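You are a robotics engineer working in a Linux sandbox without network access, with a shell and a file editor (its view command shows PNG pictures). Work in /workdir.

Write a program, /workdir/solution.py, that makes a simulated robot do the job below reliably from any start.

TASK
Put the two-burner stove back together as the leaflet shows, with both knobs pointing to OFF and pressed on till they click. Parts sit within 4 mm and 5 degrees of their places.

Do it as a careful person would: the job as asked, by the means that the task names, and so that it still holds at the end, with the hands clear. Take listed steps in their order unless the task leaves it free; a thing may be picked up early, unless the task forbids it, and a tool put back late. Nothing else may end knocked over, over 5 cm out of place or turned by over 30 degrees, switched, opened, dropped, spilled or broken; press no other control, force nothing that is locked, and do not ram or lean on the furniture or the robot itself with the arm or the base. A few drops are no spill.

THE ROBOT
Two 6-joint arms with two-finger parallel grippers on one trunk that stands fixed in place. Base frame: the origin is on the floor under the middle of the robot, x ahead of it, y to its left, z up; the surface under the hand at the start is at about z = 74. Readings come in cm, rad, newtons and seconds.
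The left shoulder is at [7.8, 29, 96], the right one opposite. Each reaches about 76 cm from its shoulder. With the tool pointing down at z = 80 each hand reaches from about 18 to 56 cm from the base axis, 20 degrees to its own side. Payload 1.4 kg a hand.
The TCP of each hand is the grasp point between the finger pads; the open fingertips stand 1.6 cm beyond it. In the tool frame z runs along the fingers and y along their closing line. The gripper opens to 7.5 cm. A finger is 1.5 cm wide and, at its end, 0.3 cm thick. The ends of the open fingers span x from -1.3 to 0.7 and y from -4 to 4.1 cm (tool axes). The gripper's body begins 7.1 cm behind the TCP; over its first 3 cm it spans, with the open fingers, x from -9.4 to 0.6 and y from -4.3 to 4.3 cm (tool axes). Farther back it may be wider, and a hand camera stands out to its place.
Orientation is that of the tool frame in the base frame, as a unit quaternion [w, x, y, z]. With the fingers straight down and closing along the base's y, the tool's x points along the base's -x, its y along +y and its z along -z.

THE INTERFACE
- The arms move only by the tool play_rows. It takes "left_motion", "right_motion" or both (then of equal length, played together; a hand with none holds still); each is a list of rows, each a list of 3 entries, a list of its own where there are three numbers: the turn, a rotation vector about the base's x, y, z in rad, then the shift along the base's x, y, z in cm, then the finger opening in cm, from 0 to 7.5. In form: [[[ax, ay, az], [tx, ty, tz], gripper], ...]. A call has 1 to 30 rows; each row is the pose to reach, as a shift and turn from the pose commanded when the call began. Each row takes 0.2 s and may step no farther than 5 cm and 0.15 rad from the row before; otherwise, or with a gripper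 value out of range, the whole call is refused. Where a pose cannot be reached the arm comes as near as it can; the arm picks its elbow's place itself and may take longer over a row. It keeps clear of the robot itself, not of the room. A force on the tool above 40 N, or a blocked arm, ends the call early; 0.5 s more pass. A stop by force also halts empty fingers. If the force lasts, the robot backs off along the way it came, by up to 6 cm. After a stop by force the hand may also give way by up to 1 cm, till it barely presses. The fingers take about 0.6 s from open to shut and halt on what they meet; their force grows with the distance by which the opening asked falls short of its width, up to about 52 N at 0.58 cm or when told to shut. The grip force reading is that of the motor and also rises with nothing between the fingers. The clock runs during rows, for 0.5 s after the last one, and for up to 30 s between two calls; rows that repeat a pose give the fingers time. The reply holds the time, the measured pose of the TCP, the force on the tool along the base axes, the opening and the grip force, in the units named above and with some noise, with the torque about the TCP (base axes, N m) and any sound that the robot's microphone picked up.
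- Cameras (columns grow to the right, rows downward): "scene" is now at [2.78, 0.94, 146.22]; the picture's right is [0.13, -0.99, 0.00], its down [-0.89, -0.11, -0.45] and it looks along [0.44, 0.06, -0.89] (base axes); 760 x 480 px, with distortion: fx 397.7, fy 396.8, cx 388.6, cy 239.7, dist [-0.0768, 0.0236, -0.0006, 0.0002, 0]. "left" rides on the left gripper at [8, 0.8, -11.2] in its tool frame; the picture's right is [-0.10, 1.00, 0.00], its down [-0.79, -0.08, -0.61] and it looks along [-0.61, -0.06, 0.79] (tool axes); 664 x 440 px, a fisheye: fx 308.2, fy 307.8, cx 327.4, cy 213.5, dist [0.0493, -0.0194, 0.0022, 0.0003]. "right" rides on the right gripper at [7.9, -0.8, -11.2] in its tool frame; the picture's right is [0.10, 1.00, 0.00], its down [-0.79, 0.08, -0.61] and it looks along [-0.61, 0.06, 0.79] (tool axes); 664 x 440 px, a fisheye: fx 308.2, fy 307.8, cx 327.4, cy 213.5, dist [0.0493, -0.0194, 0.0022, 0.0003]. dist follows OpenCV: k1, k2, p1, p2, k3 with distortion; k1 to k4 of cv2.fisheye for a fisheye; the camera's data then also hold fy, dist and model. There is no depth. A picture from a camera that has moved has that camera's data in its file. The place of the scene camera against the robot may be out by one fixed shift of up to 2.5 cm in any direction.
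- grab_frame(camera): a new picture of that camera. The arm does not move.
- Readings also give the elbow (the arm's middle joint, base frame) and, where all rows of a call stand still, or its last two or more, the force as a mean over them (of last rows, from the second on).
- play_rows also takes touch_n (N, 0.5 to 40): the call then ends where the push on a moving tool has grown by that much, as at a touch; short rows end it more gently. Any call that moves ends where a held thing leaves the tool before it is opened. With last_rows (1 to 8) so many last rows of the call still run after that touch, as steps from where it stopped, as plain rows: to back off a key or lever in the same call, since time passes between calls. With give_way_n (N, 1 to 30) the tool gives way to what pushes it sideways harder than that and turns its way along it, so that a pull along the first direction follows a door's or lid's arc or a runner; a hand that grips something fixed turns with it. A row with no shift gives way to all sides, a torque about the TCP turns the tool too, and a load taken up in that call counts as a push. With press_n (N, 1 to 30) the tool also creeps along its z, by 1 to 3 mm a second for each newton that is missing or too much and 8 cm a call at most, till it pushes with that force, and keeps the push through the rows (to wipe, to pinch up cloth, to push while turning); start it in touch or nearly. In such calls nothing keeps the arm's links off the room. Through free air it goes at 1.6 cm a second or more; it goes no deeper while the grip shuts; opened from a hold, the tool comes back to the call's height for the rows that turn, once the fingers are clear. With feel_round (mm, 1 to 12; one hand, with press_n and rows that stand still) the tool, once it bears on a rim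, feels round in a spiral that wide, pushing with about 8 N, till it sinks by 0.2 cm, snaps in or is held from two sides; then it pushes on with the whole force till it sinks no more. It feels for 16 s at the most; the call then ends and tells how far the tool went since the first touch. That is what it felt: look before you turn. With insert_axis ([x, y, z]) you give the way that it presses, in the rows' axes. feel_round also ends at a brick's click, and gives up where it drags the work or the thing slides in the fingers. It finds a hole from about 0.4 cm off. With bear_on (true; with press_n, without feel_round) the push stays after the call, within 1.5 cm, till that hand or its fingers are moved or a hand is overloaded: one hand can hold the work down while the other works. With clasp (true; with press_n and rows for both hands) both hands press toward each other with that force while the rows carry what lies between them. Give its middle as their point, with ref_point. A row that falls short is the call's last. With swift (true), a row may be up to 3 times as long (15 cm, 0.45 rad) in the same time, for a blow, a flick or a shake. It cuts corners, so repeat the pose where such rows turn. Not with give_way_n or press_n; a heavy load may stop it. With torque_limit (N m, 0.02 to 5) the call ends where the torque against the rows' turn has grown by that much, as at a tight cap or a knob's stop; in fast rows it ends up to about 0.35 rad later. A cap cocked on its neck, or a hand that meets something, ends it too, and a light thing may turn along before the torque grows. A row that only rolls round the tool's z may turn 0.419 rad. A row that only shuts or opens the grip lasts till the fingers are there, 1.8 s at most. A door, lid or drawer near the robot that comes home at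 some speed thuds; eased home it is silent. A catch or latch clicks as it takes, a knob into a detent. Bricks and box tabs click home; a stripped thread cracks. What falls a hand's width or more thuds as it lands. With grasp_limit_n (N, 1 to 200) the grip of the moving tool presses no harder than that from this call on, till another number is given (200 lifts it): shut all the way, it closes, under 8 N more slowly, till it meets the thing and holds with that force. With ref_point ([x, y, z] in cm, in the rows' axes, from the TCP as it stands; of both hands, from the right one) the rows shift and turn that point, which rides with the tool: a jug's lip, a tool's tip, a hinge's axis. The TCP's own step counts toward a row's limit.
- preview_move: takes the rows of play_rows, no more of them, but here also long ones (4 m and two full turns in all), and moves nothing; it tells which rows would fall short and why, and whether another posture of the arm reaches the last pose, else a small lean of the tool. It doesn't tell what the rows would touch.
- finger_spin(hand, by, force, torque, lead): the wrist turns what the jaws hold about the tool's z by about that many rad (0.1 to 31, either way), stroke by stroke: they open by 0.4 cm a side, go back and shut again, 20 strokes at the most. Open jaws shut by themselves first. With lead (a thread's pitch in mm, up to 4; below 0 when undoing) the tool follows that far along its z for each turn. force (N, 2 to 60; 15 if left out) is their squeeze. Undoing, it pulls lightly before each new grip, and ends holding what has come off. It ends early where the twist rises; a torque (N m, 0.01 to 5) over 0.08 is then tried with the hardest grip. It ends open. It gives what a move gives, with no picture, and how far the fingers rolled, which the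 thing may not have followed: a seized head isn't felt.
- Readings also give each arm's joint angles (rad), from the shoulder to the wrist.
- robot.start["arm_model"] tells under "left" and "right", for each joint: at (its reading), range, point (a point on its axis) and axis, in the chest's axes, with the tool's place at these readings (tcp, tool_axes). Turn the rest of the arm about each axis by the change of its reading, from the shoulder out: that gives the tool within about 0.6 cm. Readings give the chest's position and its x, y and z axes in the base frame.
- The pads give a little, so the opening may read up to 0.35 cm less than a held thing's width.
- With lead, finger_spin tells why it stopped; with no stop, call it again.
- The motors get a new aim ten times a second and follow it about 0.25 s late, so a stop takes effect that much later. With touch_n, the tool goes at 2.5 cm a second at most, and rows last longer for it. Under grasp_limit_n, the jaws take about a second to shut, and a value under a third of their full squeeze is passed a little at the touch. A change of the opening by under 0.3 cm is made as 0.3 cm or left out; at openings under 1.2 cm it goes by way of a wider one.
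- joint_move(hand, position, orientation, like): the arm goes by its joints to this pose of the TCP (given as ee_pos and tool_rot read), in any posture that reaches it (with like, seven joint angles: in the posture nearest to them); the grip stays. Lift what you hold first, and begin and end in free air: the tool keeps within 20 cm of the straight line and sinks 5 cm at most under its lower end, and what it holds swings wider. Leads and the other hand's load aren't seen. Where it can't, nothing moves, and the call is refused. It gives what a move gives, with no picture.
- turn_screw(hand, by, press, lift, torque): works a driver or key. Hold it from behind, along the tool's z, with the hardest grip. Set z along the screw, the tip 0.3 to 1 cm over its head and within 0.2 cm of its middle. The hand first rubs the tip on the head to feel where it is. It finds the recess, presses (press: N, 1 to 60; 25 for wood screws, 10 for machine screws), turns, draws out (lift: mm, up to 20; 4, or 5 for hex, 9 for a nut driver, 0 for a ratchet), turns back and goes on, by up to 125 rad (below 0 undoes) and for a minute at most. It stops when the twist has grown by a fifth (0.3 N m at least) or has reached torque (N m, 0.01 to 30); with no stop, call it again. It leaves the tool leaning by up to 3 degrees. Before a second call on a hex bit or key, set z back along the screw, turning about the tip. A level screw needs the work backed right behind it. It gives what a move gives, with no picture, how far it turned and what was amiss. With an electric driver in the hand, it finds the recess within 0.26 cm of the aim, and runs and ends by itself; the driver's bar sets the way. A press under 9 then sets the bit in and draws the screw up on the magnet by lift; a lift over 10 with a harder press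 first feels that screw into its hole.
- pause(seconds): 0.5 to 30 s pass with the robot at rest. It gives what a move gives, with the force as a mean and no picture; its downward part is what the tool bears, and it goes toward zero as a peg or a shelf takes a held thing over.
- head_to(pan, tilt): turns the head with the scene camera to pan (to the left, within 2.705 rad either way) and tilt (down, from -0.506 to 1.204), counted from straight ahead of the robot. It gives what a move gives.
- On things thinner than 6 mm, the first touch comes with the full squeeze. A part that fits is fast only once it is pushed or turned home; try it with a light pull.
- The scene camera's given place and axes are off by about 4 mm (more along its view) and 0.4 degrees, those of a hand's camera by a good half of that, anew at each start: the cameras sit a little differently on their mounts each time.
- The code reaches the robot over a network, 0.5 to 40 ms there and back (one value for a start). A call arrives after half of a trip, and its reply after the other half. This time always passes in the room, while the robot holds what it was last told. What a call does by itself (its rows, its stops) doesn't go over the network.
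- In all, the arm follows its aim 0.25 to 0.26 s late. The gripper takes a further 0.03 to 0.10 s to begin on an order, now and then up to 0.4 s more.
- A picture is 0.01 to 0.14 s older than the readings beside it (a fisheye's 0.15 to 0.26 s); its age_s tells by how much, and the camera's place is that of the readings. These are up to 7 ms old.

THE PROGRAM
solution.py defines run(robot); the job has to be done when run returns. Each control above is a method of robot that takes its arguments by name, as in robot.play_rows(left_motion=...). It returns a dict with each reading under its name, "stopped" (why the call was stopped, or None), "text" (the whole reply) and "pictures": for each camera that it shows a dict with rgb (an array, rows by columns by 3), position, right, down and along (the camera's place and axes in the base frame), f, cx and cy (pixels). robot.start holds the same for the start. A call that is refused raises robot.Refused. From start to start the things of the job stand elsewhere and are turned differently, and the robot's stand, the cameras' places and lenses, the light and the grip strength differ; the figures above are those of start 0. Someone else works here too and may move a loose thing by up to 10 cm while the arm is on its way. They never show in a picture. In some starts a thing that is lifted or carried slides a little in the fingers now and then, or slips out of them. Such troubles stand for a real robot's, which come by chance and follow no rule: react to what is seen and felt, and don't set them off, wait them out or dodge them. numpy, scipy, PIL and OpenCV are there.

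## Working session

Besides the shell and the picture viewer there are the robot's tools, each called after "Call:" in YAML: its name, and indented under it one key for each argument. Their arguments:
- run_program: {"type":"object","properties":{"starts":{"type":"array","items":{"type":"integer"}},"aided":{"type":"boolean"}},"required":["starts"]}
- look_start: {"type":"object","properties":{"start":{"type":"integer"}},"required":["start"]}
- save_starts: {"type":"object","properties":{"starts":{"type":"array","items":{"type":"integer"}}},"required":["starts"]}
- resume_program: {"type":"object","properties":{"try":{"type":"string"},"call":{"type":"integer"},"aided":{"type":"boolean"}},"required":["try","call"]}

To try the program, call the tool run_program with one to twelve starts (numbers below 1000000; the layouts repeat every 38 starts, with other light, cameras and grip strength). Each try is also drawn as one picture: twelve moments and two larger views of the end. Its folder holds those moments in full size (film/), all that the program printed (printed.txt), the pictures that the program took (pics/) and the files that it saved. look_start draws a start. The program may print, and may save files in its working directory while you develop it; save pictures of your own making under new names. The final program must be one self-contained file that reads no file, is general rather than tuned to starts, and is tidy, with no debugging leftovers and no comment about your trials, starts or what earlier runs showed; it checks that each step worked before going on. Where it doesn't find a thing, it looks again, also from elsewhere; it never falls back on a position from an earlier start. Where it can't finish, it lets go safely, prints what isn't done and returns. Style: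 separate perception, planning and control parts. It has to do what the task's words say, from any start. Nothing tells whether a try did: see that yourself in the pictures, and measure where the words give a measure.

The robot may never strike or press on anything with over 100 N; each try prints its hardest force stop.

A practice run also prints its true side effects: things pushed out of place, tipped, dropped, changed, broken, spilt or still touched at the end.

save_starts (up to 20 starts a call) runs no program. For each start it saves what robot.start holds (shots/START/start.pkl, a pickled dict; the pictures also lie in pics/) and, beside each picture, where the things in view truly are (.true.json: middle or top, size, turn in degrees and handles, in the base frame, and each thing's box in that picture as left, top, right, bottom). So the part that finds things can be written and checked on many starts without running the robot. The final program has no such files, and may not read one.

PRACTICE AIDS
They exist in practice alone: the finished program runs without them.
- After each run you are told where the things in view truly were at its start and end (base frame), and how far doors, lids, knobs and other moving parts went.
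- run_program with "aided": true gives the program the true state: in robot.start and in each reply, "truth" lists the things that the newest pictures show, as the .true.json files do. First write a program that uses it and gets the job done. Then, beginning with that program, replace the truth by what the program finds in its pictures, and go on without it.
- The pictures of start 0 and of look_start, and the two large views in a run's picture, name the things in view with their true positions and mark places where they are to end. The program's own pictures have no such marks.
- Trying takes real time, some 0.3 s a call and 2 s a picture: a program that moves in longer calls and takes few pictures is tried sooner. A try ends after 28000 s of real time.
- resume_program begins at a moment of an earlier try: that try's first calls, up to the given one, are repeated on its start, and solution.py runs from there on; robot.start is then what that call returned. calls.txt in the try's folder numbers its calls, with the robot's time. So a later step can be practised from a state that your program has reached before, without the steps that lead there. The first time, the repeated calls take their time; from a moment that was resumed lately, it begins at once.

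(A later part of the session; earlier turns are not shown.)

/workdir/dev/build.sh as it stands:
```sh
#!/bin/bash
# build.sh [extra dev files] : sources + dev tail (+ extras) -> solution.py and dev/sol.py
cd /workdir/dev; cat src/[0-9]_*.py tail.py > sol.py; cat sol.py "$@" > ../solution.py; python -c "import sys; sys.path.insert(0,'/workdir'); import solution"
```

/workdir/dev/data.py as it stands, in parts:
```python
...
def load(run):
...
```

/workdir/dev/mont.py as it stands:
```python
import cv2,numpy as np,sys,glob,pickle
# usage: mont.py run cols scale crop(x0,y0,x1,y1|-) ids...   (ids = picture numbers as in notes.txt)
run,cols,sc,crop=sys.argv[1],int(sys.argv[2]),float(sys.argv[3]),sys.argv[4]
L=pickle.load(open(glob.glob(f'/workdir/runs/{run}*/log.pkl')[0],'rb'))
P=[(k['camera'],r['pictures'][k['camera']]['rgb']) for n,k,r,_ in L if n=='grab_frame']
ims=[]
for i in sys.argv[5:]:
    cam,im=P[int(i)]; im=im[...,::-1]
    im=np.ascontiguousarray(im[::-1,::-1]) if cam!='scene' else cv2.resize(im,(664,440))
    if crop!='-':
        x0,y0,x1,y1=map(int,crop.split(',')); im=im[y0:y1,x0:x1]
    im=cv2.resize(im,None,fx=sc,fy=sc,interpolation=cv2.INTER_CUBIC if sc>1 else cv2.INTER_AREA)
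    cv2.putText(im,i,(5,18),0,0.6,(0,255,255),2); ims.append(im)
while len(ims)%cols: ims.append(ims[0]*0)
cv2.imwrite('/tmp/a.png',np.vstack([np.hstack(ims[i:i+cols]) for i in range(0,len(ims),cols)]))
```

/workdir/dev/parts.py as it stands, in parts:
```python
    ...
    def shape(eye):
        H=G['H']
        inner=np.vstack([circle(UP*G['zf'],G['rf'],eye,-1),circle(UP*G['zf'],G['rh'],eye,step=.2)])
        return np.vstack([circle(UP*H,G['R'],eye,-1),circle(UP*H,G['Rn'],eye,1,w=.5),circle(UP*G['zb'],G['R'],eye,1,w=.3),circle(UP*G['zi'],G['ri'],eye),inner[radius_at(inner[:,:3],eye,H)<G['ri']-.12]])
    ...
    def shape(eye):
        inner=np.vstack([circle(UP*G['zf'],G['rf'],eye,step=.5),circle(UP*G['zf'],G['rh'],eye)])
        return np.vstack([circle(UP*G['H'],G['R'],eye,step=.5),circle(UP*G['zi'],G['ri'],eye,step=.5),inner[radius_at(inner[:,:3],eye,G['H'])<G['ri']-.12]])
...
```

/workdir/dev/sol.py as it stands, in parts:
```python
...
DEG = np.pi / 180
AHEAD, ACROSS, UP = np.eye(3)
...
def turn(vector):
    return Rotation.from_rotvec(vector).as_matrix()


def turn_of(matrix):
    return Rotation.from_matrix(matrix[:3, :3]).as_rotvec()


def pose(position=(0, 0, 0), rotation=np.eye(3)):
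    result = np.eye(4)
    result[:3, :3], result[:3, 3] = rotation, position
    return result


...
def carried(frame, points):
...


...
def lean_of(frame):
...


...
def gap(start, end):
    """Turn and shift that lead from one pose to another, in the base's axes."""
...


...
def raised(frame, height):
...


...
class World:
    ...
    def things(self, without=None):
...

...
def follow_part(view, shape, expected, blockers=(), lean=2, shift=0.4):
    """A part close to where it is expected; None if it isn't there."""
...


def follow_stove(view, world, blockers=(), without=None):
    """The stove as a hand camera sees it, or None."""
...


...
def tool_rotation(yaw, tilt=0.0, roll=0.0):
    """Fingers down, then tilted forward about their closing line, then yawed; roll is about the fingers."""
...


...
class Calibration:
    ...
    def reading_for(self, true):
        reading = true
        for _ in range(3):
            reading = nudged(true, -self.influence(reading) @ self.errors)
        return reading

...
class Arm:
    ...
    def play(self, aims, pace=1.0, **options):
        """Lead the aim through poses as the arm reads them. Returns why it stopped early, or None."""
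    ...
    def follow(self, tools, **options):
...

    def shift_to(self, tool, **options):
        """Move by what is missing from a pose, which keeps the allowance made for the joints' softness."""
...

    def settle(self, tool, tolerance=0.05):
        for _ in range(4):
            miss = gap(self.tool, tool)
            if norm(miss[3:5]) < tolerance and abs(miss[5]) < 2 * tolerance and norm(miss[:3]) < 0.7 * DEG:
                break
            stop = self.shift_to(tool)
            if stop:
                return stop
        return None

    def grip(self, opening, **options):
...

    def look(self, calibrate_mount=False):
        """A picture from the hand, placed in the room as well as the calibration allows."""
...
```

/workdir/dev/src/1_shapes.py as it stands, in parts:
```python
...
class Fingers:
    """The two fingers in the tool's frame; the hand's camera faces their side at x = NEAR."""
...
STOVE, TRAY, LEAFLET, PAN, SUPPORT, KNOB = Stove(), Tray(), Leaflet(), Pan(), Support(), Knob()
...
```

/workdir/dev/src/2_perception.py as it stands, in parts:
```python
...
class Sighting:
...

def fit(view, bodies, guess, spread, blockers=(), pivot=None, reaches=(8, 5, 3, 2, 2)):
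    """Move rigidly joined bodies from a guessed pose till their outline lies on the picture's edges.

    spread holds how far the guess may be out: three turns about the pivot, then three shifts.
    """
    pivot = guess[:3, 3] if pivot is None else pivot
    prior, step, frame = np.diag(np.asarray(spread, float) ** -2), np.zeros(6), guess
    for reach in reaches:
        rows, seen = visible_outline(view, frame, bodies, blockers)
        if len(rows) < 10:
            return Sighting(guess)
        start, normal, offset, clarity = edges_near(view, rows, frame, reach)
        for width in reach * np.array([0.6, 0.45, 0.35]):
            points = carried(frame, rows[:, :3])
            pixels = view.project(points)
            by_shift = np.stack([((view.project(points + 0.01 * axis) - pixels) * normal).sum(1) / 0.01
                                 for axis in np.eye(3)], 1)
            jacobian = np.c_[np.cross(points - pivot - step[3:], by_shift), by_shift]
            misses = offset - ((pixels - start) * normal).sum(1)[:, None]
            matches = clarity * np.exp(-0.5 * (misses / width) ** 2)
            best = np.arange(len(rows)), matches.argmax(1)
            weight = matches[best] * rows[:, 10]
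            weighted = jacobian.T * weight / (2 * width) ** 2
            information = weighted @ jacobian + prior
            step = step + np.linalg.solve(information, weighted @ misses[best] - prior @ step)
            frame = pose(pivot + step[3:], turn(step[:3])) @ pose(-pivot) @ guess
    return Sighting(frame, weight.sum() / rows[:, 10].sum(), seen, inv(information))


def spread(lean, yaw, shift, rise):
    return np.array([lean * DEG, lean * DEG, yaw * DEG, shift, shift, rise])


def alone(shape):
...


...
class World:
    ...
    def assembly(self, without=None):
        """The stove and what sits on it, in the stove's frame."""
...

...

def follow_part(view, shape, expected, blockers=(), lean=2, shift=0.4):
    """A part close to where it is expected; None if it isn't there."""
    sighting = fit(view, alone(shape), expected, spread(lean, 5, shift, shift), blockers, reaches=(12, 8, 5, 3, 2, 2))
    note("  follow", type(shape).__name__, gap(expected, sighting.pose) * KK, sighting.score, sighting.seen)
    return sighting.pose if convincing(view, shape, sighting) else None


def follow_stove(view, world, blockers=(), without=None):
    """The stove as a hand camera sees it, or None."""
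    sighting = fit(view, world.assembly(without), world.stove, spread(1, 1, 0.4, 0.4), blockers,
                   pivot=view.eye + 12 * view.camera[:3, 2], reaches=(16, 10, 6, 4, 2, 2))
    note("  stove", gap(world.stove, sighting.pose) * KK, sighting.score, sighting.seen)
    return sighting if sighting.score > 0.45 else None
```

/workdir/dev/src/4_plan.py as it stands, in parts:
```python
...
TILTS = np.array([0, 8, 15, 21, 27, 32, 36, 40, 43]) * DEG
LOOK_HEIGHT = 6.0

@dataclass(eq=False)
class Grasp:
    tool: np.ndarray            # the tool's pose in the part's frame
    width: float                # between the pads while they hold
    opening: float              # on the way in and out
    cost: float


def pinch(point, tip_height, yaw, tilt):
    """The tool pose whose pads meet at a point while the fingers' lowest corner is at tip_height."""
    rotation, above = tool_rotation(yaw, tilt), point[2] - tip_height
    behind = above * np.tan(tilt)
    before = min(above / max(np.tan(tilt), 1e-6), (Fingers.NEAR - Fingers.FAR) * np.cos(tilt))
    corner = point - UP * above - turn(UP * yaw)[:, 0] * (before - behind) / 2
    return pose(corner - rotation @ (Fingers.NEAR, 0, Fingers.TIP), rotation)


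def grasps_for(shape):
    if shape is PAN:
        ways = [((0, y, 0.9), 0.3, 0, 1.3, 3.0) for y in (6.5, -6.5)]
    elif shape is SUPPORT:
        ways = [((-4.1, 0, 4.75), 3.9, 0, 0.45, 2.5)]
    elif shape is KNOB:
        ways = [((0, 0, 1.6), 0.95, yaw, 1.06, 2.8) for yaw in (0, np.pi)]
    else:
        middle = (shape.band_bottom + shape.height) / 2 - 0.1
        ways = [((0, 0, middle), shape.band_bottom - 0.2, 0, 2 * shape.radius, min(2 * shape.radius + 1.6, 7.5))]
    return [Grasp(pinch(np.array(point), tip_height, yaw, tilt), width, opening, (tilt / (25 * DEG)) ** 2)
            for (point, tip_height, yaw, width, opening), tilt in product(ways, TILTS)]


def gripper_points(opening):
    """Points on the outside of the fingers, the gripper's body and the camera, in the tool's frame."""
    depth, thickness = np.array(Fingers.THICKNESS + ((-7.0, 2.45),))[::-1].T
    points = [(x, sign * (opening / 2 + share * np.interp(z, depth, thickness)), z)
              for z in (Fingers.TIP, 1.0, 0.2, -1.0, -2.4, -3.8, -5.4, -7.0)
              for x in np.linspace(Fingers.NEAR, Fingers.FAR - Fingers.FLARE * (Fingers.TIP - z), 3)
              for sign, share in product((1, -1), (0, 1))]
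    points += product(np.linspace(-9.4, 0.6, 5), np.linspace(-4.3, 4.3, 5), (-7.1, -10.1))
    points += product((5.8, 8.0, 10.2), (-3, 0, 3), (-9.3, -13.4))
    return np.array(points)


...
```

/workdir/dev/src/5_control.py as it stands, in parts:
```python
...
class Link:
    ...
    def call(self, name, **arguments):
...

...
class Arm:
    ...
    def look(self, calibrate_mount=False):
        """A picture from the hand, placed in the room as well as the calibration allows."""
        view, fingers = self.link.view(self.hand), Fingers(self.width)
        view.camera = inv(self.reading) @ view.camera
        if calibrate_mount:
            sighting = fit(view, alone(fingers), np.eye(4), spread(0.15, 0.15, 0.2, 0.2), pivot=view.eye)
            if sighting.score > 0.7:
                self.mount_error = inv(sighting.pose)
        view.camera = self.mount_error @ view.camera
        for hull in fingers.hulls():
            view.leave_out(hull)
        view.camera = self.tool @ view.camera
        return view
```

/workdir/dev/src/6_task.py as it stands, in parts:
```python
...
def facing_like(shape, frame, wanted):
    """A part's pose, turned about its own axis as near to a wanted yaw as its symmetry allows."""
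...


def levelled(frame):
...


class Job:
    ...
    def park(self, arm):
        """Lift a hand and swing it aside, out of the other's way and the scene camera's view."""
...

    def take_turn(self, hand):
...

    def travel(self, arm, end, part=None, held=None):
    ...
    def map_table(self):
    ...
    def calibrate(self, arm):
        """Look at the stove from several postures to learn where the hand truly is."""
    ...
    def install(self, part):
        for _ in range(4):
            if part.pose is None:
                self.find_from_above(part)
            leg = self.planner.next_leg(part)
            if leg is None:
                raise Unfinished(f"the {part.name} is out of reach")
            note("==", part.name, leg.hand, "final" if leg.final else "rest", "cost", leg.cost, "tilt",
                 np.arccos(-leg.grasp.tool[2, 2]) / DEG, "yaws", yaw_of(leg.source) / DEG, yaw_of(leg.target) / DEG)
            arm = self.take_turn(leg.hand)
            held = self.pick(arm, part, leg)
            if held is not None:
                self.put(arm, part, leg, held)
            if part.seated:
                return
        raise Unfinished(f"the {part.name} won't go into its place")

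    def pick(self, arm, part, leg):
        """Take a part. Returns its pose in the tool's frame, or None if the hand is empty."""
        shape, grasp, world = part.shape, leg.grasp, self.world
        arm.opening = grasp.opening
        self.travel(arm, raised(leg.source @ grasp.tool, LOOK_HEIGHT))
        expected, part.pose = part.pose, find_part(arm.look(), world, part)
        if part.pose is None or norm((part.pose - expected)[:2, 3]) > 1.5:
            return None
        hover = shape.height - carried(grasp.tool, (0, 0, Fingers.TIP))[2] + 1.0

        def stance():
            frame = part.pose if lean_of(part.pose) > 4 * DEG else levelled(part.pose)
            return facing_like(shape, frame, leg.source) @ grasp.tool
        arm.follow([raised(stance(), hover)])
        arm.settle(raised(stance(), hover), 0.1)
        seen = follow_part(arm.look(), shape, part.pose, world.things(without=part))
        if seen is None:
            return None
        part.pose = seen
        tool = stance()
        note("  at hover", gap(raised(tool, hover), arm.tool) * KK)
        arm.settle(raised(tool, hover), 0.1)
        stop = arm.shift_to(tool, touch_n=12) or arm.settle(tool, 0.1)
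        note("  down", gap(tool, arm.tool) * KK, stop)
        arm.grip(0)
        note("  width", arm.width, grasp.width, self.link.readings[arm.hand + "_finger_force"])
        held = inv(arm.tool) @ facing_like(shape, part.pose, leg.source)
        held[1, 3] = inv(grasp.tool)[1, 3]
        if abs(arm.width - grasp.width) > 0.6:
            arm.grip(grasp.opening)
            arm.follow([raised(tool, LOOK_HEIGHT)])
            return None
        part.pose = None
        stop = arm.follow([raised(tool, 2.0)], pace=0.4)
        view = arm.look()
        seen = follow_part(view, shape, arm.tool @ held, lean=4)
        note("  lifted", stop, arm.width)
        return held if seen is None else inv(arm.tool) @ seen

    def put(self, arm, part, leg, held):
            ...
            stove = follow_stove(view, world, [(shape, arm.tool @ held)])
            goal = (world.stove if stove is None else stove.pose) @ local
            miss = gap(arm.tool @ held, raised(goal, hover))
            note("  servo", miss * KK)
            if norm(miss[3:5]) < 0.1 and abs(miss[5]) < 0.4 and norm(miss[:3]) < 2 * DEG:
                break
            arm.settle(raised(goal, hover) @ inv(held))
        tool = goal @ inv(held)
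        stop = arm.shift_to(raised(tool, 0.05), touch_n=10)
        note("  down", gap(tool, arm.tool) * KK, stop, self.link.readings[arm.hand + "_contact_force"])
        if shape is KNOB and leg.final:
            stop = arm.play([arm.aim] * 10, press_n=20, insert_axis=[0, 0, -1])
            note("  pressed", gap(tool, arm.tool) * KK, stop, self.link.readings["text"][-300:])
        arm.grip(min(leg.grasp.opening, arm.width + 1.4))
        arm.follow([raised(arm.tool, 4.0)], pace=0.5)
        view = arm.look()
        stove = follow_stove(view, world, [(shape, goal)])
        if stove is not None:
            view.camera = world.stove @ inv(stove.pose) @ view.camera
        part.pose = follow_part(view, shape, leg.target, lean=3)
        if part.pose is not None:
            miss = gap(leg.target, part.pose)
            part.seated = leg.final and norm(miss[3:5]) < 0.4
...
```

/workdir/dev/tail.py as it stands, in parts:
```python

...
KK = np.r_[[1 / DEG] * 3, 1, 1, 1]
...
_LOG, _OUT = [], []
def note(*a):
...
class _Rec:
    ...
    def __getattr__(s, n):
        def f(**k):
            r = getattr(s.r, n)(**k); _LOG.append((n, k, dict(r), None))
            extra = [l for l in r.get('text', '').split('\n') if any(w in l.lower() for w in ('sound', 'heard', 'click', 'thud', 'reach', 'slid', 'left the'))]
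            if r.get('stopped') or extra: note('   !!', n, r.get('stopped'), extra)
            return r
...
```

View /tmp/a.png

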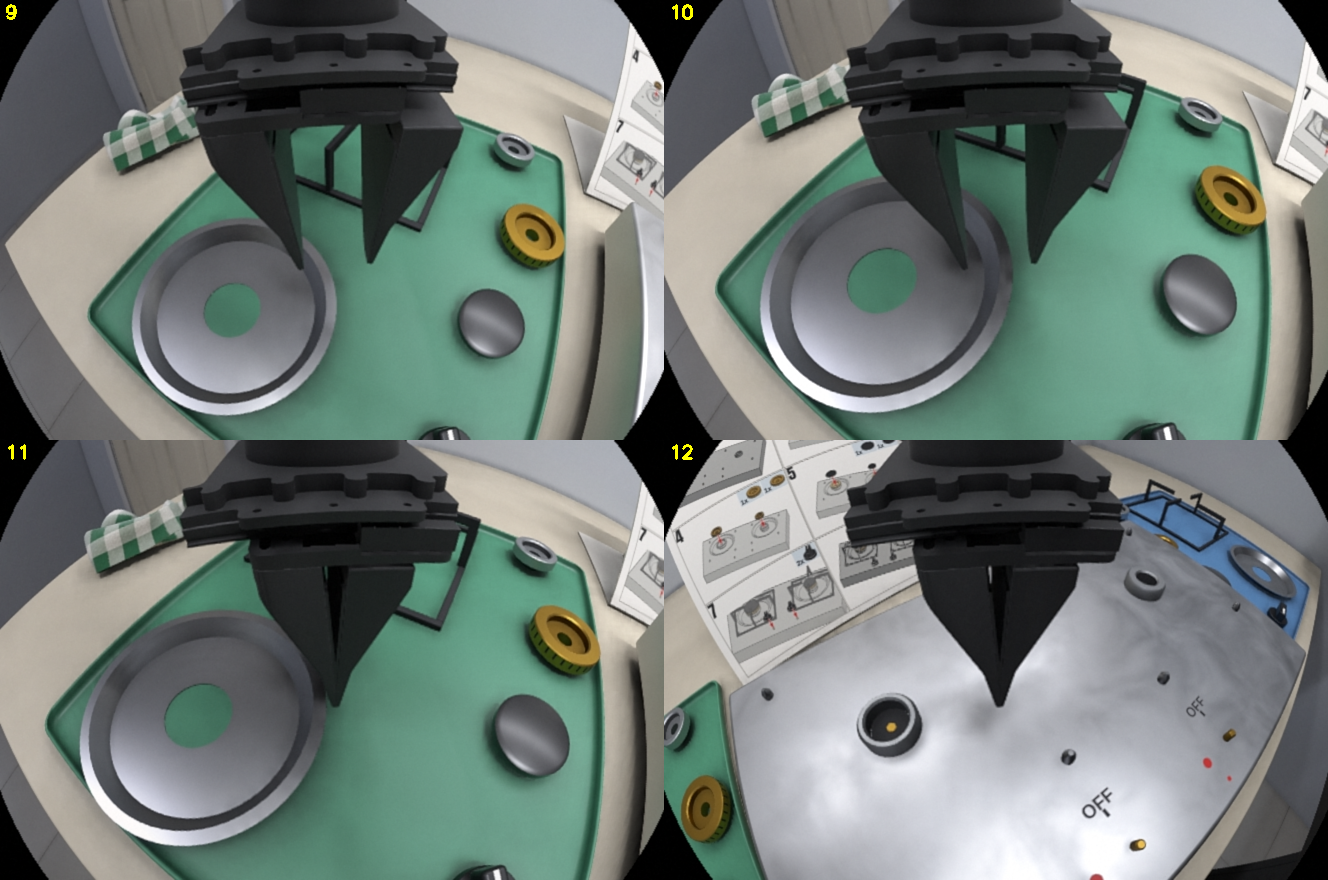

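```bash
cd /workdir/dev; python - <<'E'
s=open('src/4_plan.py').read()
a=s.index('@dataclass(eq=False)\nclass Grasp'); b=s.index('def gripper_points')
s=s[:a]+'''@dataclass(eq=False)
class Grasp:
    tool: np.ndarray            # the tool's pose in the part's frame
    width: float                # between the pads while they hold
    opening: float              # on the way in and out
    way_out: np.ndarray         # a shift, in the part's frame, that takes the open fingers clear
    cost: float

    @property
    def clear(self):
        return pose(self.way_out) @ self.tool


def pinch(shape, point, tip_height, yaw, width, opening, tilt):
    """From above: the pads meet at a point, with the fingers' lowest corner at tip_height."""
    rotation, above = tool_rotation(yaw, tilt), point[2] - tip_height
    behind = above * np.tan(tilt)
    before = min(above / max(np.tan(tilt), 1e-6), (Fingers.NEAR - Fingers.FAR) * np.cos(tilt))
    corner = point - UP * above - turn(UP * yaw)[:, 0] * (before - behind) / 2
    return Grasp(pose(corner - rotation @ (Fingers.NEAR, 0, Fingers.TIP), rotation), width, opening,
                 UP * (shape.height - tip_height + 0.9), (tilt / (25 * DEG)) ** 2)


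def rim_pinch(lower_tip, slant, roll, width, opening, cost):
    """Aslant toward the part's middle, with one finger under its rim and the other over it."""
    rotation = tool_rotation(0, slant, roll)
    upward = np.array([np.cos(slant), 0, np.sin(slant)])
    return Grasp(pose(lower_tip + upward * opening / 2 - rotation[:, 2] * Fingers.TIP, rotation), width, opening,
                 -2.6 * rotation[:, 2], cost)


def grasps_for(shape):
    if shape is PAN:
        return [rim_pinch((-6.15, 0, 0.35), 52 * DEG, roll, 0.4, 1.5, 0) for roll in (np.pi / 2, -np.pi / 2)]
    if shape is SUPPORT:
        ways = [((-4.1, 0, 4.75), 3.9, 0, 0.45, 2.5)]
    elif shape is KNOB:
        ways = [((0, 0, 1.6), 0.95, yaw, 1.06, 2.8) for yaw in (0, np.pi)]
    else:
        middle = (shape.band_bottom + shape.height) / 2 - 0.1
        ways = [((0, 0, middle), shape.band_bottom - 0.2, 0, 2 * shape.radius, min(2 * shape.radius + 1.6, 7.5))]
    return [pinch(shape, *way, tilt) for way, tilt in product(ways, TILTS)]


'''+s[b:]
open('src/4_plan.py','w').write(s)
s=open('src/6_task.py').read()
a=s.index("        hover = shape.height - carried"); b=s.index("        arm.grip(0)")
s=s[:a]+'''
        def stance():
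            frame = part.pose if lean_of(part.pose) > 4 * DEG else levelled(part.pose)
            return facing_like(shape, frame, leg.source)
        arm.follow([stance() @ grasp.clear])
        seen = follow_part(arm.look(), shape, part.pose, world.things(without=part))
        if seen is None:
            return None
        part.pose = seen
        tool = stance() @ grasp.tool
        note("  at hover", gap(stance() @ grasp.clear, arm.tool) * KK)
        arm.settle(stance() @ grasp.clear, 0.1)
        stop = arm.shift_to(tool, touch_n=12)
        note("  down", gap(tool, arm.tool) * KK, stop)
'''+s[b:]
s=s.replace("self.travel(arm, raised(leg.source @ grasp.tool, LOOK_HEIGHT))","self.travel(arm, raised(leg.source @ grasp.clear, 4))")
s=s.replace("        held[1, 3] = inv(grasp.tool)[1, 3]\n","        held[1, 3] = inv(grasp.tool)[1, 3] + (np.sign(inv(grasp.tool)[1, 2]) * (grasp.opening - grasp.width) / 2 if shape is PAN else 0)\n")
s=s.replace("        arm.follow([raised(arm.tool, 4.0)], pace=0.5)","        out = goal @ leg.grasp.way_out.tolist().__add__([0])\n        arm.follow([pose(out[:3]) @ arm.tool, pose(out[:3] + 2 * UP) @ arm.tool], pace=0.5)")
s=s.replace('''        return held if seen is None else inv(arm.tool) @ seen''','''        if stop:
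            return None
        return held if seen is None else inv(arm.tool) @ seen''')
open('src/6_task.py','w').write(s)
E
cat > exp1.py <<'E'

def _exp(self):
    for arm in self.arms.values(): self.park(arm)
    self.map_table()
    arm = self.take_turn("left"); self.calibrate(arm)
    spot = carried(self.world.stove, (3, 12, 6)); T = pose(spot, tool_rotation(-25 * DEG, 8 * DEG))
    self.travel(arm, raised(T, 2)); A = arm.calibration.reading_for(T)
    def meas(tag):
        s = follow_stove(arm.look(), self.world); _OUT.pop()
        true = self.world.stove @ inv(s.pose) @ arm.tool
        note(tag, "read-aim", gap(arm.aim, arm.reading) * KK, "true-model", gap(arm.tool, true) * KK, "true-T", gap(T, true) * KK)
    for d in ([0,0,2],[0,0,-2],[2,0,0],[-2,0,0],[0,2,0],[0,-2,0],[0,0,2],[0,.5,1],[0,.5,1]):
        arm.play([pose(d) @ A]); arm.play([A]); meas(str(d))
    for k in range(4):
        arm.play([pose([.1,0,0]) @ arm.aim]); meas("+x.1")
    for k in range(4):
        arm.play([pose([0,.1,0]) @ arm.aim]); meas("+y.1")
    self.travel(arm, raised(T, 6))
    self.install(self.world.parts[0])
Job.run = _exp
E
sed -i 's/for _ in range(4):\n            if part.pose is None/XX/' src/6_task.py; python - <<'E'
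s=open('/workdir/dev/src/6_task.py').read()
s=s.replace("        for _ in range(4):\n            if part.pose is None","        for _ in range(3):\n            if part.pose is None"); open('/workdir/dev/src/6_task.py','w').write(s)
s=open('/workdir/dev/tail.py').read()
s=s.replace("if r.get('stopped') or extra: note('   !!', n, r.get('stopped'), extra)","extra = [l for l in extra if l != r.get('stopped')]\n            if r.get('stopped') or extra: note('   !!', n, (r.get('stopped') or '').split(';')[0], extra)"); open('/workdir/dev/tail.py','w').write(s)
E
./build.sh exp1.py
```

```text
(no output)
```

Call:
run_program:
  starts: [0]
  aided: true

```text
start 0: the program ran to its end; ended at 104 s after 94 calls; force stops 0; side effects: none; picture: runs/009_start0/film.png
truly, at the start (base frame, cm): two-burner stove middle [38.4, 7.1, 77.7], turned -93.0 degrees; drip pan middle [30.8, 56.3, 75.0], turned -177.0 degrees; large burner cup middle [58.2, -26.7, 75.4], turned 15.0 degrees; large flame ring middle [47.2, 38.1, 75.2], turned 119.0 degrees; large burner cap middle [37.6, -24.6, 75.0], turned -91.0 degrees; pan support middle [51.7, 55.8, 77.0], turned -90.0 degrees; drip pan middle [32.3, -40.4, 75.0], turned -91.0 degrees; small burner cup middle [58.1, 41.2, 75.4], turned -5.0 degrees; small flame ring middle [46.8, -24.8, 75.2], turned -91.0 degrees; small burner cap middle [38.0, 40.0, 75.0], turned -90.0 degrees; pan support middle [51.1, -40.6, 77.0], turned -91.0 degrees; stove knob middle [28.8, 40.0, 75.5], turned -55.0 degrees; stove knob middle [26.7, -28.7, 75.5], turned 8.0 degrees; blue stove tray middle [42.2, -35.1, 74.6], turned -91.0 degrees; stove leaflet middle [69.8, 11.0, 87.3], turned -85.0 degrees
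truly, at the end (base frame, cm): two-burner stove middle [38.4, 7.1, 77.7], turned -93.0 degrees; drip pan middle [41.4, 19.0, 80.8], turned 116.0 degrees; large burner cup middle [58.2, -26.7, 75.4], turned 15.0 degrees; large flame ring middle [47.2, 38.1, 75.2], turned 119.0 degrees; large burner cap middle [37.6, -24.6, 75.0], turned -91.0 degrees; pan support middle [51.7, 55.8, 77.0], turned -90.0 degrees; drip pan middle [32.3, -40.4, 75.0], turned -91.0 degrees; small burner cup middle [58.1, 41.2, 75.4], turned -5.0 degrees; small flame ring middle [46.8, -24.8, 75.2], turned -91.0 degrees; small burner cap middle [38.0, 40.0, 75.0], turned -90.0 degrees; pan support middle [51.1, -40.6, 77.0], turned -91.0 degrees; stove knob middle [28.8, 40.0, 75.5], turned -55.0 degrees; stove knob middle [26.7, -28.7, 75.5], turned 8.0 degrees; stove leaflet middle [69.8, 11.0, 87.3], turned -85.0 degrees; green stove tray middle [42.7, 50.4, 74.6], turned -90.0 degrees; blue stove tray middle [42.2, -35.1, 74.6], turned -91.0 degrees
```

```bash
cd /workdir; cat runs/009_start0/notes.txt | cut -c1-220 | sed -n '33,90p'
```

```text
[13,4]   travel [40.03 17.86 89.27] top 92.28 [ 0.17  0.08  0.37  0.28 -0.09  0.19] None
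[16,5] [0, 0, 2] read-aim [0.18 0.09 0.37 0.   0.03 0.04] true-model [ 0.14  0.11 -0.02 -0.06 -0.07  0.28] true-T [ 0.31  0.19  0.36 -0.06 -0.03  0.32]
[19,6] [0, 0, -2] read-aim [ 0.21  0.2   0.26  0.12 -0.02 -0.26] true-model [ 0.12  0.09  0.03 -0.11 -0.04 -0.38] true-T [ 0.33  0.28  0.28  0.02 -0.06 -0.64]
[22,7] [2, 0, 0] read-aim [ 0.28  0.4  -0.11  0.04  0.07 -0.15] true-model [ 0.18  0.21  0.21  0.23  0.08 -0.11] true-T [ 0.46  0.61  0.1   0.27  0.15 -0.26]
[25,8] [-2, 0, 0] read-aim [ 0.05 -0.    0.26  0.07  0.09 -0.15] true-model [ 0.08 -0.   -0.18 -0.3  -0.09 -0.02] true-T [ 0.13 -0.    0.08 -0.22  0.01 -0.17]
[28,9] [0, 2, 0] read-aim [ 0.04 -0.13 -0.1   0.09  0.17 -0.03] true-model [ 0.1   0.07  0.19 -0.01  0.37 -0.05] true-T [ 0.15 -0.05  0.09  0.08  0.55 -0.08]
[31,10] [0, -2, 0] read-aim [ 0.14  0.45  0.35  0.04  0.1  -0.22] true-model [ 0.07  0.18 -0.23 -0.12 -0.52 -0.05] true-T [ 0.21  0.62  0.12 -0.07 -0.42 -0.27]
[34,11] [0, 0, 2] read-aim [ 0.07  0.11  0.25  0.22 -0.04  0.18] true-model [ 0.11  0.16  0.17 -0.09  0.08  0.13] true-T [0.18 0.27 0.43 0.13 0.04 0.31]
[37,12] [0, 0.5, 1] read-aim [0.08 0.1  0.   0.12 0.12 0.16] true-model [ 0.07 -0.    0.18 -0.04  0.09  0.04] true-T [0.16 0.1  0.19 0.08 0.22 0.21]
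[40,13] [0, 0.5, 1] read-aim [ 0.09  0.09 -0.11  0.06  0.04  0.05] true-model [ 0.08  0.02  0.2  -0.    0.14  0.07] true-T [0.17 0.11 0.09 0.06 0.18 0.12]
[42,14] +x.1 read-aim [ 0.09  0.09 -0.11  0.05  0.   -0.01] true-model [ 0.08  0.1   0.14 -0.04  0.07 -0.05] true-T [ 0.18  0.2   0.03  0.11  0.07 -0.06]
[44,15] +x.1 read-aim [ 0.09  0.09 -0.11 -0.05 -0.01 -0.01] true-model [ 0.08  0.1   0.14 -0.05  0.07 -0.05] true-T [ 0.18  0.19  0.03  0.1   0.06 -0.06]
[46,16] +x.1 read-aim [ 0.11  0.21  0.   -0.05  0.02 -0.07] true-model [ 0.08  0.08  0.06 -0.07  0.02 -0.02] true-T [ 0.19  0.29  0.06  0.18  0.04 -0.09]
[48,17] +x.1 read-aim [ 0.06 -0.01  0.03  0.07  0.02 -0.06] true-model [ 0.14  0.18 -0.04 -0.14 -0.01 -0.11] true-T [ 0.21  0.18 -0.01  0.33  0.01 -0.16]
[50,18] +y.1 read-aim [ 0.06 -0.01  0.03  0.07 -0.07 -0.04] true-model [ 0.11  0.09 -0.03 -0.08 -0.04 -0.08] true-T [ 0.18  0.09  0.01  0.39 -0.01 -0.11]
[52,19] +y.1 read-aim [ 0.06 -0.01  0.14  0.1  -0.06 -0.04] true-model [ 0.11  0.12 -0.13 -0.1  -0.14 -0.08] true-T [ 0.17  0.12  0.01  0.4   0.   -0.11]
[54,20] +y.1 read-aim [ 0.05 -0.    0.26  0.09 -0.06 -0.06] true-model [ 0.1   0.07 -0.16 -0.1  -0.15 -0.07] true-T [ 0.16  0.08  0.09  0.4   0.1  -0.12]
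[56,21] +y.1 read-aim [ 0.07  0.11  0.36  0.09  0.01 -0.05] true-model [ 0.1   0.15 -0.11 -0.1  -0.13 -0.1 ] true-T [ 0.18  0.27  0.25  0.39  0.29 -0.15]
[57,21]   travel [40.03 17.86 93.27] top 93.27 [ 0.11  0.2   0.    0.1  -0.11 -0.23] None
[57,21] == left drip pan left final cost 1.63 tilt 52.00 yaws 108.74 41.79
[58,21]   travel [32.63 46.45 83.03] top 93.04 [-0.5   0.34 -0.11 -0.01 -0.15 -0.2 ] None
[59,22]   candidate left drip pan [29.94 55.28 75.24] 0.68 0.87
[61,23]   follow Pan [ 0.04 -0.04 -0.01 -0.01  0.14  0.01] 0.66 0.88
[61,23]   at hover [-0.45  0.1   0.16 -0.05 -0.3  -0.05]
[63,23]   down [ 0.12  0.04 -0.21 -0.01  0.15  0.18] None
[64,23]   width 0.49 0.40 52.00
[66,24]   follow Pan [ 0.45 -3.09  0.01 -0.04 -0.08 -0.13] 0.16 0.80
[66,24]   lifted None 0.48
[68,24]   travel [34.82 13.   85.54] top 85.54 [-0.82  0.25  0.29 -0.12  0.06 -0.27] None
[69,25]   follow Pan [-4.81 -2.87  0.11 -0.19  0.04  0.09] 0.22 0.81
[69,25]   stove [ 0.04  0.53 -0.1  -0.25 -0.49 -0.03] 0.80 0.18
[69,25]   servo [ 0.87  0.28 -0.4  -0.08 -0.56 -0.69]
[72,26]   follow Pan [-1.92 -1.14  0.02 -0.31  0.23  0.02] 0.18 0.81
[72,26]   stove [ 0.16  0.4  -0.27 -0.33 -0.55 -0.09] 0.76 0.18
[72,26]   servo [ 0.26  0.1   0.01 -0.1  -0.03 -0.07]
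[77,27]   follow Pan [-2.12 -1.65  0.   -0.34  0.22  0.07] 0.22 0.82
[77,27]   stove [-0.23  0.05 -0.15  0.02 -0.25 -0.19] 0.12 0.20
[77,27]   servo [0.09 0.16 0.19 0.22 0.63 0.09]
[82,28]   follow Pan [-4.61 -2.46 -0.05 -0.12  0.07 -0.01] 0.19 0.81
[82,28]   stove [-0.16  0.48 -0.01 -0.23 -0.39 -0.02] 0.73 0.17
[82,28]   servo [-0.45  0.74 -0.   -0.26 -0.52 -0.19]
[86,29]   follow Pan [-3.32 -2.73  0.03 -0.16  0.11  0.05] 0.20 0.81
[86,29]   stove [-0.27  0.04 -0.21  0.02 -0.54 -0.15] 0.14 0.19
[86,29]   servo [ 0.09 -0.18  0.03  0.17  0.4   0.06]
[91,29]    !! play_rows stopped in row 1 (left hand): the force on the tool changed by as much as was asked []
[91,29]   down [ 0.12 -0.48 -0.3   0.06 -0.29  0.88] stopped in row 1 (left hand): the force on the tool changed by as much as was asked; the commanded pose now lies on the row's line, as far along as the tool got [-1.3,
[94,30]   stove [-0.13  0.32 -0.13 -0.31 -0.47  0.22] 0.73 0.43
[94,30]   follow Pan [ 0.08 -0.1   0.    0.06  0.11 -0.  ] 0.54 0.84
[94,30]   placed [ 3.28 12.11 -0.    1.  ] True
```

```bash
cd /workdir; python dev/mont.py 009 2 1 - 23 24 29 30; python - <<'E'
import pickle
L=pickle.load(open('/workdir/runs/009_start0/log.pkl','rb'))
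for n,k,r,_ in L:
    if n=='grab_frame' and any(t['name']=='drip pan' for t in r['truth']): last=r; x=[(t['centre'],t['tilt'],t.get('foot_top_z')) for t in r['truth'] if t['name']=='drip pan' and t['centre'][1]>0]; print(x,end=' ') if x and x[0][1] else 0
print(L[90][2]['text'])
E
```

```text
[([30.5, 56.5, 76.1], 7, [74.4, 77.9])] [([41.2, 19.6, 82.3], 7, [80.5, 84.2])] [([41.3, 19.0, 81.7], 7, [80.0, 83.4])] [([41.3, 18.9, 81.6], 7, [79.9, 83.3])] [([41.4, 19.5, 81.9], 6, [80.3, 83.5])] [([41.3, 19.2, 81.8], 6, [80.2, 83.4])] time_s: 102.2
left_ee_pos: [36.25, 14.82, 82.26]
left_tool_rot: [0.165, 0.379, 0.82, 0.395]
left_contact_force: [-1.3, -2.6, -0.9]
left_ft_torque: [0.06, -0.17, 0.01]
left_gripper_width: 0.48
left_finger_force: 52.1
left_joint angles: [0.855, 0.639, 0.0, 1.918, 0.616, 2.456, 0.005]
left_elbow: [17.6, 16.61, 117.2]
right_ee_pos: [13.87, -50.07, 99.03]
right_tool_rot: [0.0, 0.561, 0.828, -0.001]
right_contact_force: [-0.1, -0.2, 0.9]
right_ft_torque: [-0.02, -0.01, -0.02]
right_gripper_width: 7.5
right_finger_force: 0.0
right_joint angles: [-1.196, -0.051, 0.0, 1.833, 1.356, 1.573, -0.005]
right_elbow: [6.29, -30.59, 122.41]
left joints allow a turn about the tool's z of: [2.094, -2.094]
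chest position: [0.01, -0.0, 95.99]
chest axes: [[1.0, 0.0, 0.0], [0.0, 1.0, 0.0], [0.0, 0.0, 1.0]]
head pan, tilt: [0.0, 1.002]
stopped in row 1 (left hand): the force on the tool changed by as much as was asked; the commanded pose now lies on the row's line, as far along as the tool got
```

View /tmp/a.png

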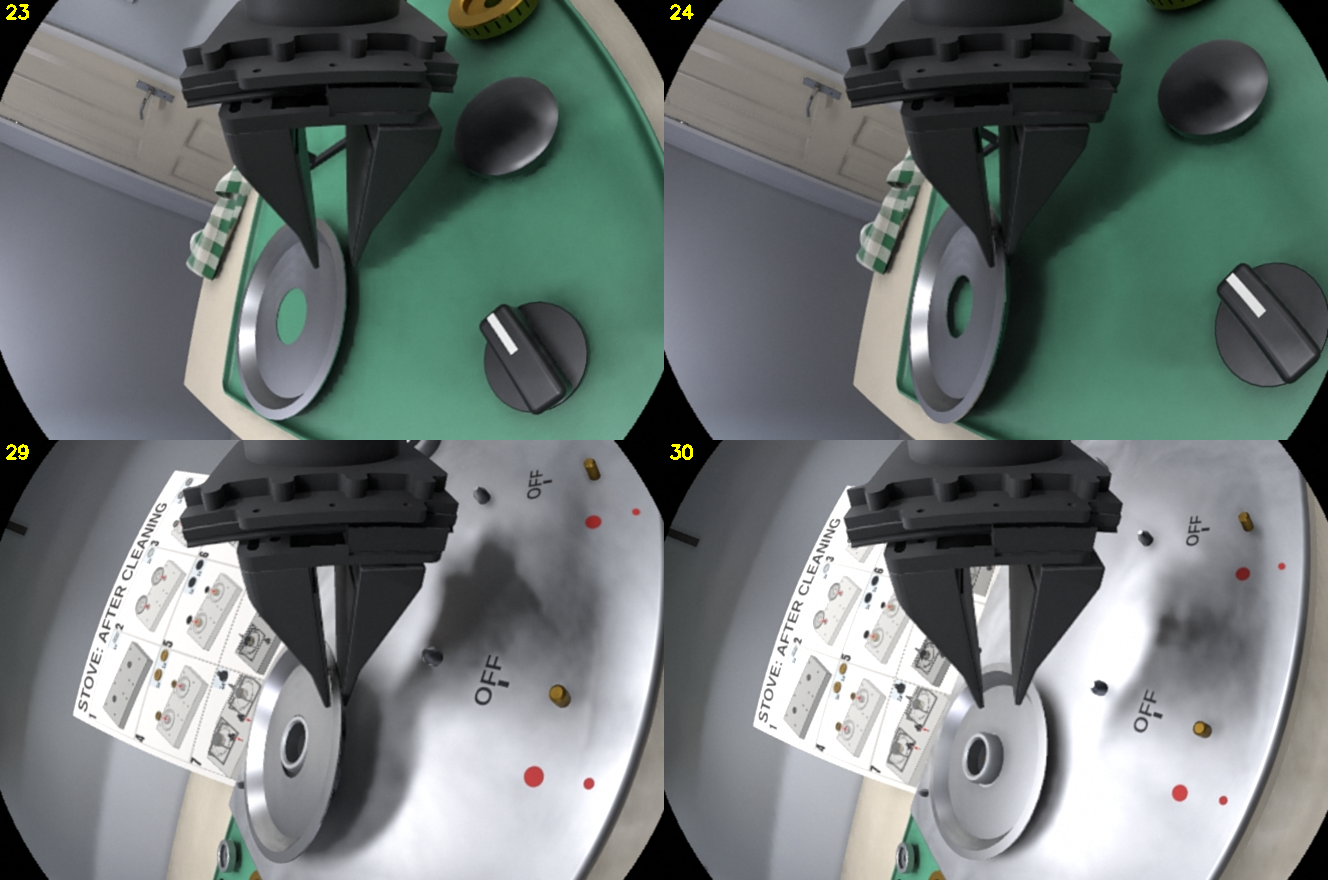

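```bash
cd /workdir/dev; python - <<'E'
s=open('src/5_control.py').read()
s=s.replace('''        view, fingers = self.link.view(self.hand), Fingers(self.width)''','''        self.link.call("pause", seconds=0.5)        # the picture is older than the readings
        view, fingers = self.link.view(self.hand), Fingers(self.width)''')
open('src/5_control.py','w').write(s)
s=open('src/4_plan.py').read()
s=s.replace("(-6.15, 0, 0.35), 52 * DEG","(-6.15, 0, 0.35), 56 * DEG")
s=s.replace('''        return pose(self.way_out) @ self.tool
''','''        return pose(self.way_out) @ self.tool

    @property
    def lift(self):
        """How far the lower finger raises the part as it shuts."""
        return self.tool[:3, 1] * np.sign(np.round(self.tool[2, 1], 3)) * (self.opening - self.width) / 2
''')
open('src/4_plan.py','w').write(s)
s=open('src/2_perception.py').read()
s=s.replace('''def spread(lean''','''def fit_from_around(view, bodies, guess, spread, blockers=(), pivot=None, enough=0.7):
    """Like fit, but also from starts to each side of the guess, unless the first is good enough."""
    pivot = guess[:3, 3] if pivot is None else pivot
    best = Sighting(guess)
    for step in np.vstack([np.zeros(6), np.diag(spread)[[3, 4, 5, 0, 1]], -np.diag(spread)[[3, 4, 5, 0, 1]]]):
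        start = pose(pivot + step[3:], turn(step[:3])) @ pose(-pivot) @ guess
        sighting = fit(view, bodies, start, spread, blockers, pivot, (12, 8, 5, 3, 2, 2))
        best = max(best, sighting, key=lambda option: option.score)
        if best.score > enough:
            break
    return fit(view, bodies, guess, spread, blockers, pivot, (2, 2), best.pose) if best.score else best


def spread(lean''')
s=s.replace("reaches=(8, 5, 3, 2, 2)):","reaches=(8, 5, 3, 2, 2), start=None):")
s=s.replace('''    prior, step, frame = np.diag(np.asarray(spread, float) ** -2), np.zeros(6), guess
''','''    prior, frame = np.diag(spread ** -2), guess if start is None else start
    step = np.r_[turn_of(frame @ inv(guess)), carried(frame @ inv(guess), pivot) - pivot]
''')
s=s.replace("        start, normal, offset, clarity = edges_near","        origin, normal, offset, clarity = edges_near").replace("((pixels - start) * normal)","((pixels - origin) * normal)")
s=s.replace('''def follow_part(view, shape, expected, blockers=(), lean=2, shift=0.4):''','''def follow_part(view, shape, expected, blockers=(), lean=2, shift=0.4, pivot=None):''')
s=s.replace("sighting = fit(view, alone(shape), expected, spread(lean, 5, shift, shift), blockers, reaches=(12, 8, 5, 3, 2, 2))","sighting = fit_from_around(view, alone(shape), expected, spread(lean, 5, shift, shift), blockers, pivot)")
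s=s.replace('''    sighting = fit(view, world.assembly(without), world.stove, spread(1, 1, 0.4, 0.4), blockers,
                   pivot=view.eye + 12 * view.camera[:3, 2], reaches=(16, 10, 6, 4, 2, 2))''','''    sighting = fit_from_around(view, world.assembly(without), world.stove, spread(1, 1, 0.4, 0.4), blockers,
                               pivot=view.eye + 12 * view.camera[:3, 2], enough=0.62)''')
open('src/2_perception.py','w').write(s)
s=open('src/6_task.py').read()
s=s.replace("        held = inv(arm.tool) @ facing_like(shape, part.pose, leg.source)\n        held[1, 3] = inv(grasp.tool)[1, 3] + (np.sign(inv(grasp.tool)[1, 2]) * (grasp.opening - grasp.width) / 2 if shape is PAN else 0)\n","        held = inv(grasp.tool) @ pose(grasp.lift)\n")
s=s.replace("arm.tool @ held, lean=4)","arm.tool @ held, lean=5, pivot=arm.tool[:3, 3])")
s=s.replace("stop = arm.shift_to(raised(tool, 0.05), touch_n=10)","stop = arm.shift_to(raised(tool, 0.05 + leg.grasp.lift[2]), touch_n=10)")
open('src/6_task.py','w').write(s)
s=open('exp1.py').read()
s=s.replace("    self.install(self.world.parts[0])","    self.calibrate(self.take_turn('right'))\n    for part in self.world.parts: self.install(part)\n    self.take_turn(None)").replace(",[0,0,2],[0,.5,1],[0,.5,1]):",",[0,0,2]):")
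open('exp1.py','w').write(s)
E
./build.sh exp1.py
```

```text
(no output)
```

Call:
run_program:
  starts: [0]
  aided: true

```text
start 0: the program ran to its end; ended at 257 s after 179 calls; force stops 0; side effects: none; picture: runs/010_start0/film.png
truly, at the start (base frame, cm): two-burner stove middle [38.4, 7.1, 77.7], turned -93.0 degrees; drip pan middle [30.8, 56.3, 75.0], turned -177.0 degrees; large burner cup middle [58.2, -26.7, 75.4], turned 15.0 degrees; large flame ring middle [47.2, 38.1, 75.2], turned 119.0 degrees; large burner cap middle [37.6, -24.6, 75.0], turned -91.0 degrees; pan support middle [51.7, 55.8, 77.0], turned -90.0 degrees; drip pan middle [32.3, -40.4, 75.0], turned -91.0 degrees; small burner cup middle [58.1, 41.2, 75.4], turned -5.0 degrees; small flame ring middle [46.8, -24.8, 75.2], turned -91.0 degrees; small burner cap middle [38.0, 40.0, 75.0], turned -90.0 degrees; pan support middle [51.1, -40.6, 77.0], turned -91.0 degrees; stove knob middle [28.8, 40.0, 75.5], turned -55.0 degrees; stove knob middle [26.7, -28.7, 75.5], turned 8.0 degrees; blue stove tray middle [42.2, -35.1, 74.6], turned -91.0 degrees; stove leaflet middle [69.8, 11.0, 87.3], turned -85.0 degrees
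truly, at the end (base frame, cm): two-burner stove middle [38.4, 7.1, 77.7], turned -93.0 degrees; drip pan middle [41.4, 18.9, 80.8], turned 116.0 degrees; large burner cup middle [58.2, -26.7, 75.4], turned 15.0 degrees; large flame ring middle [47.2, 38.1, 75.2], turned 119.0 degrees; large burner cap middle [37.6, -24.6, 75.0], turned -91.0 degrees; pan support middle [51.7, 55.8, 77.0], turned -90.0 degrees; drip pan middle [40.2, -5.5, 81.7], turned -34.0 degrees; small flame ring middle [46.8, -24.8, 75.2], turned -91.0 degrees; small burner cap middle [38.0, 40.0, 75.0], turned -90.0 degrees; pan support middle [51.1, -40.6, 77.0], turned -91.0 degrees; stove knob middle [28.8, 40.0, 75.5], turned -55.0 degrees; stove knob middle [26.7, -28.7, 75.5], turned 8.0 degrees; stove leaflet middle [69.8, 11.0, 87.3], turned -85.0 degrees; blue stove tray middle [42.2, -35.1, 74.6], turned -91.0 degrees
Not done: the right drip pan won't go into its place
```

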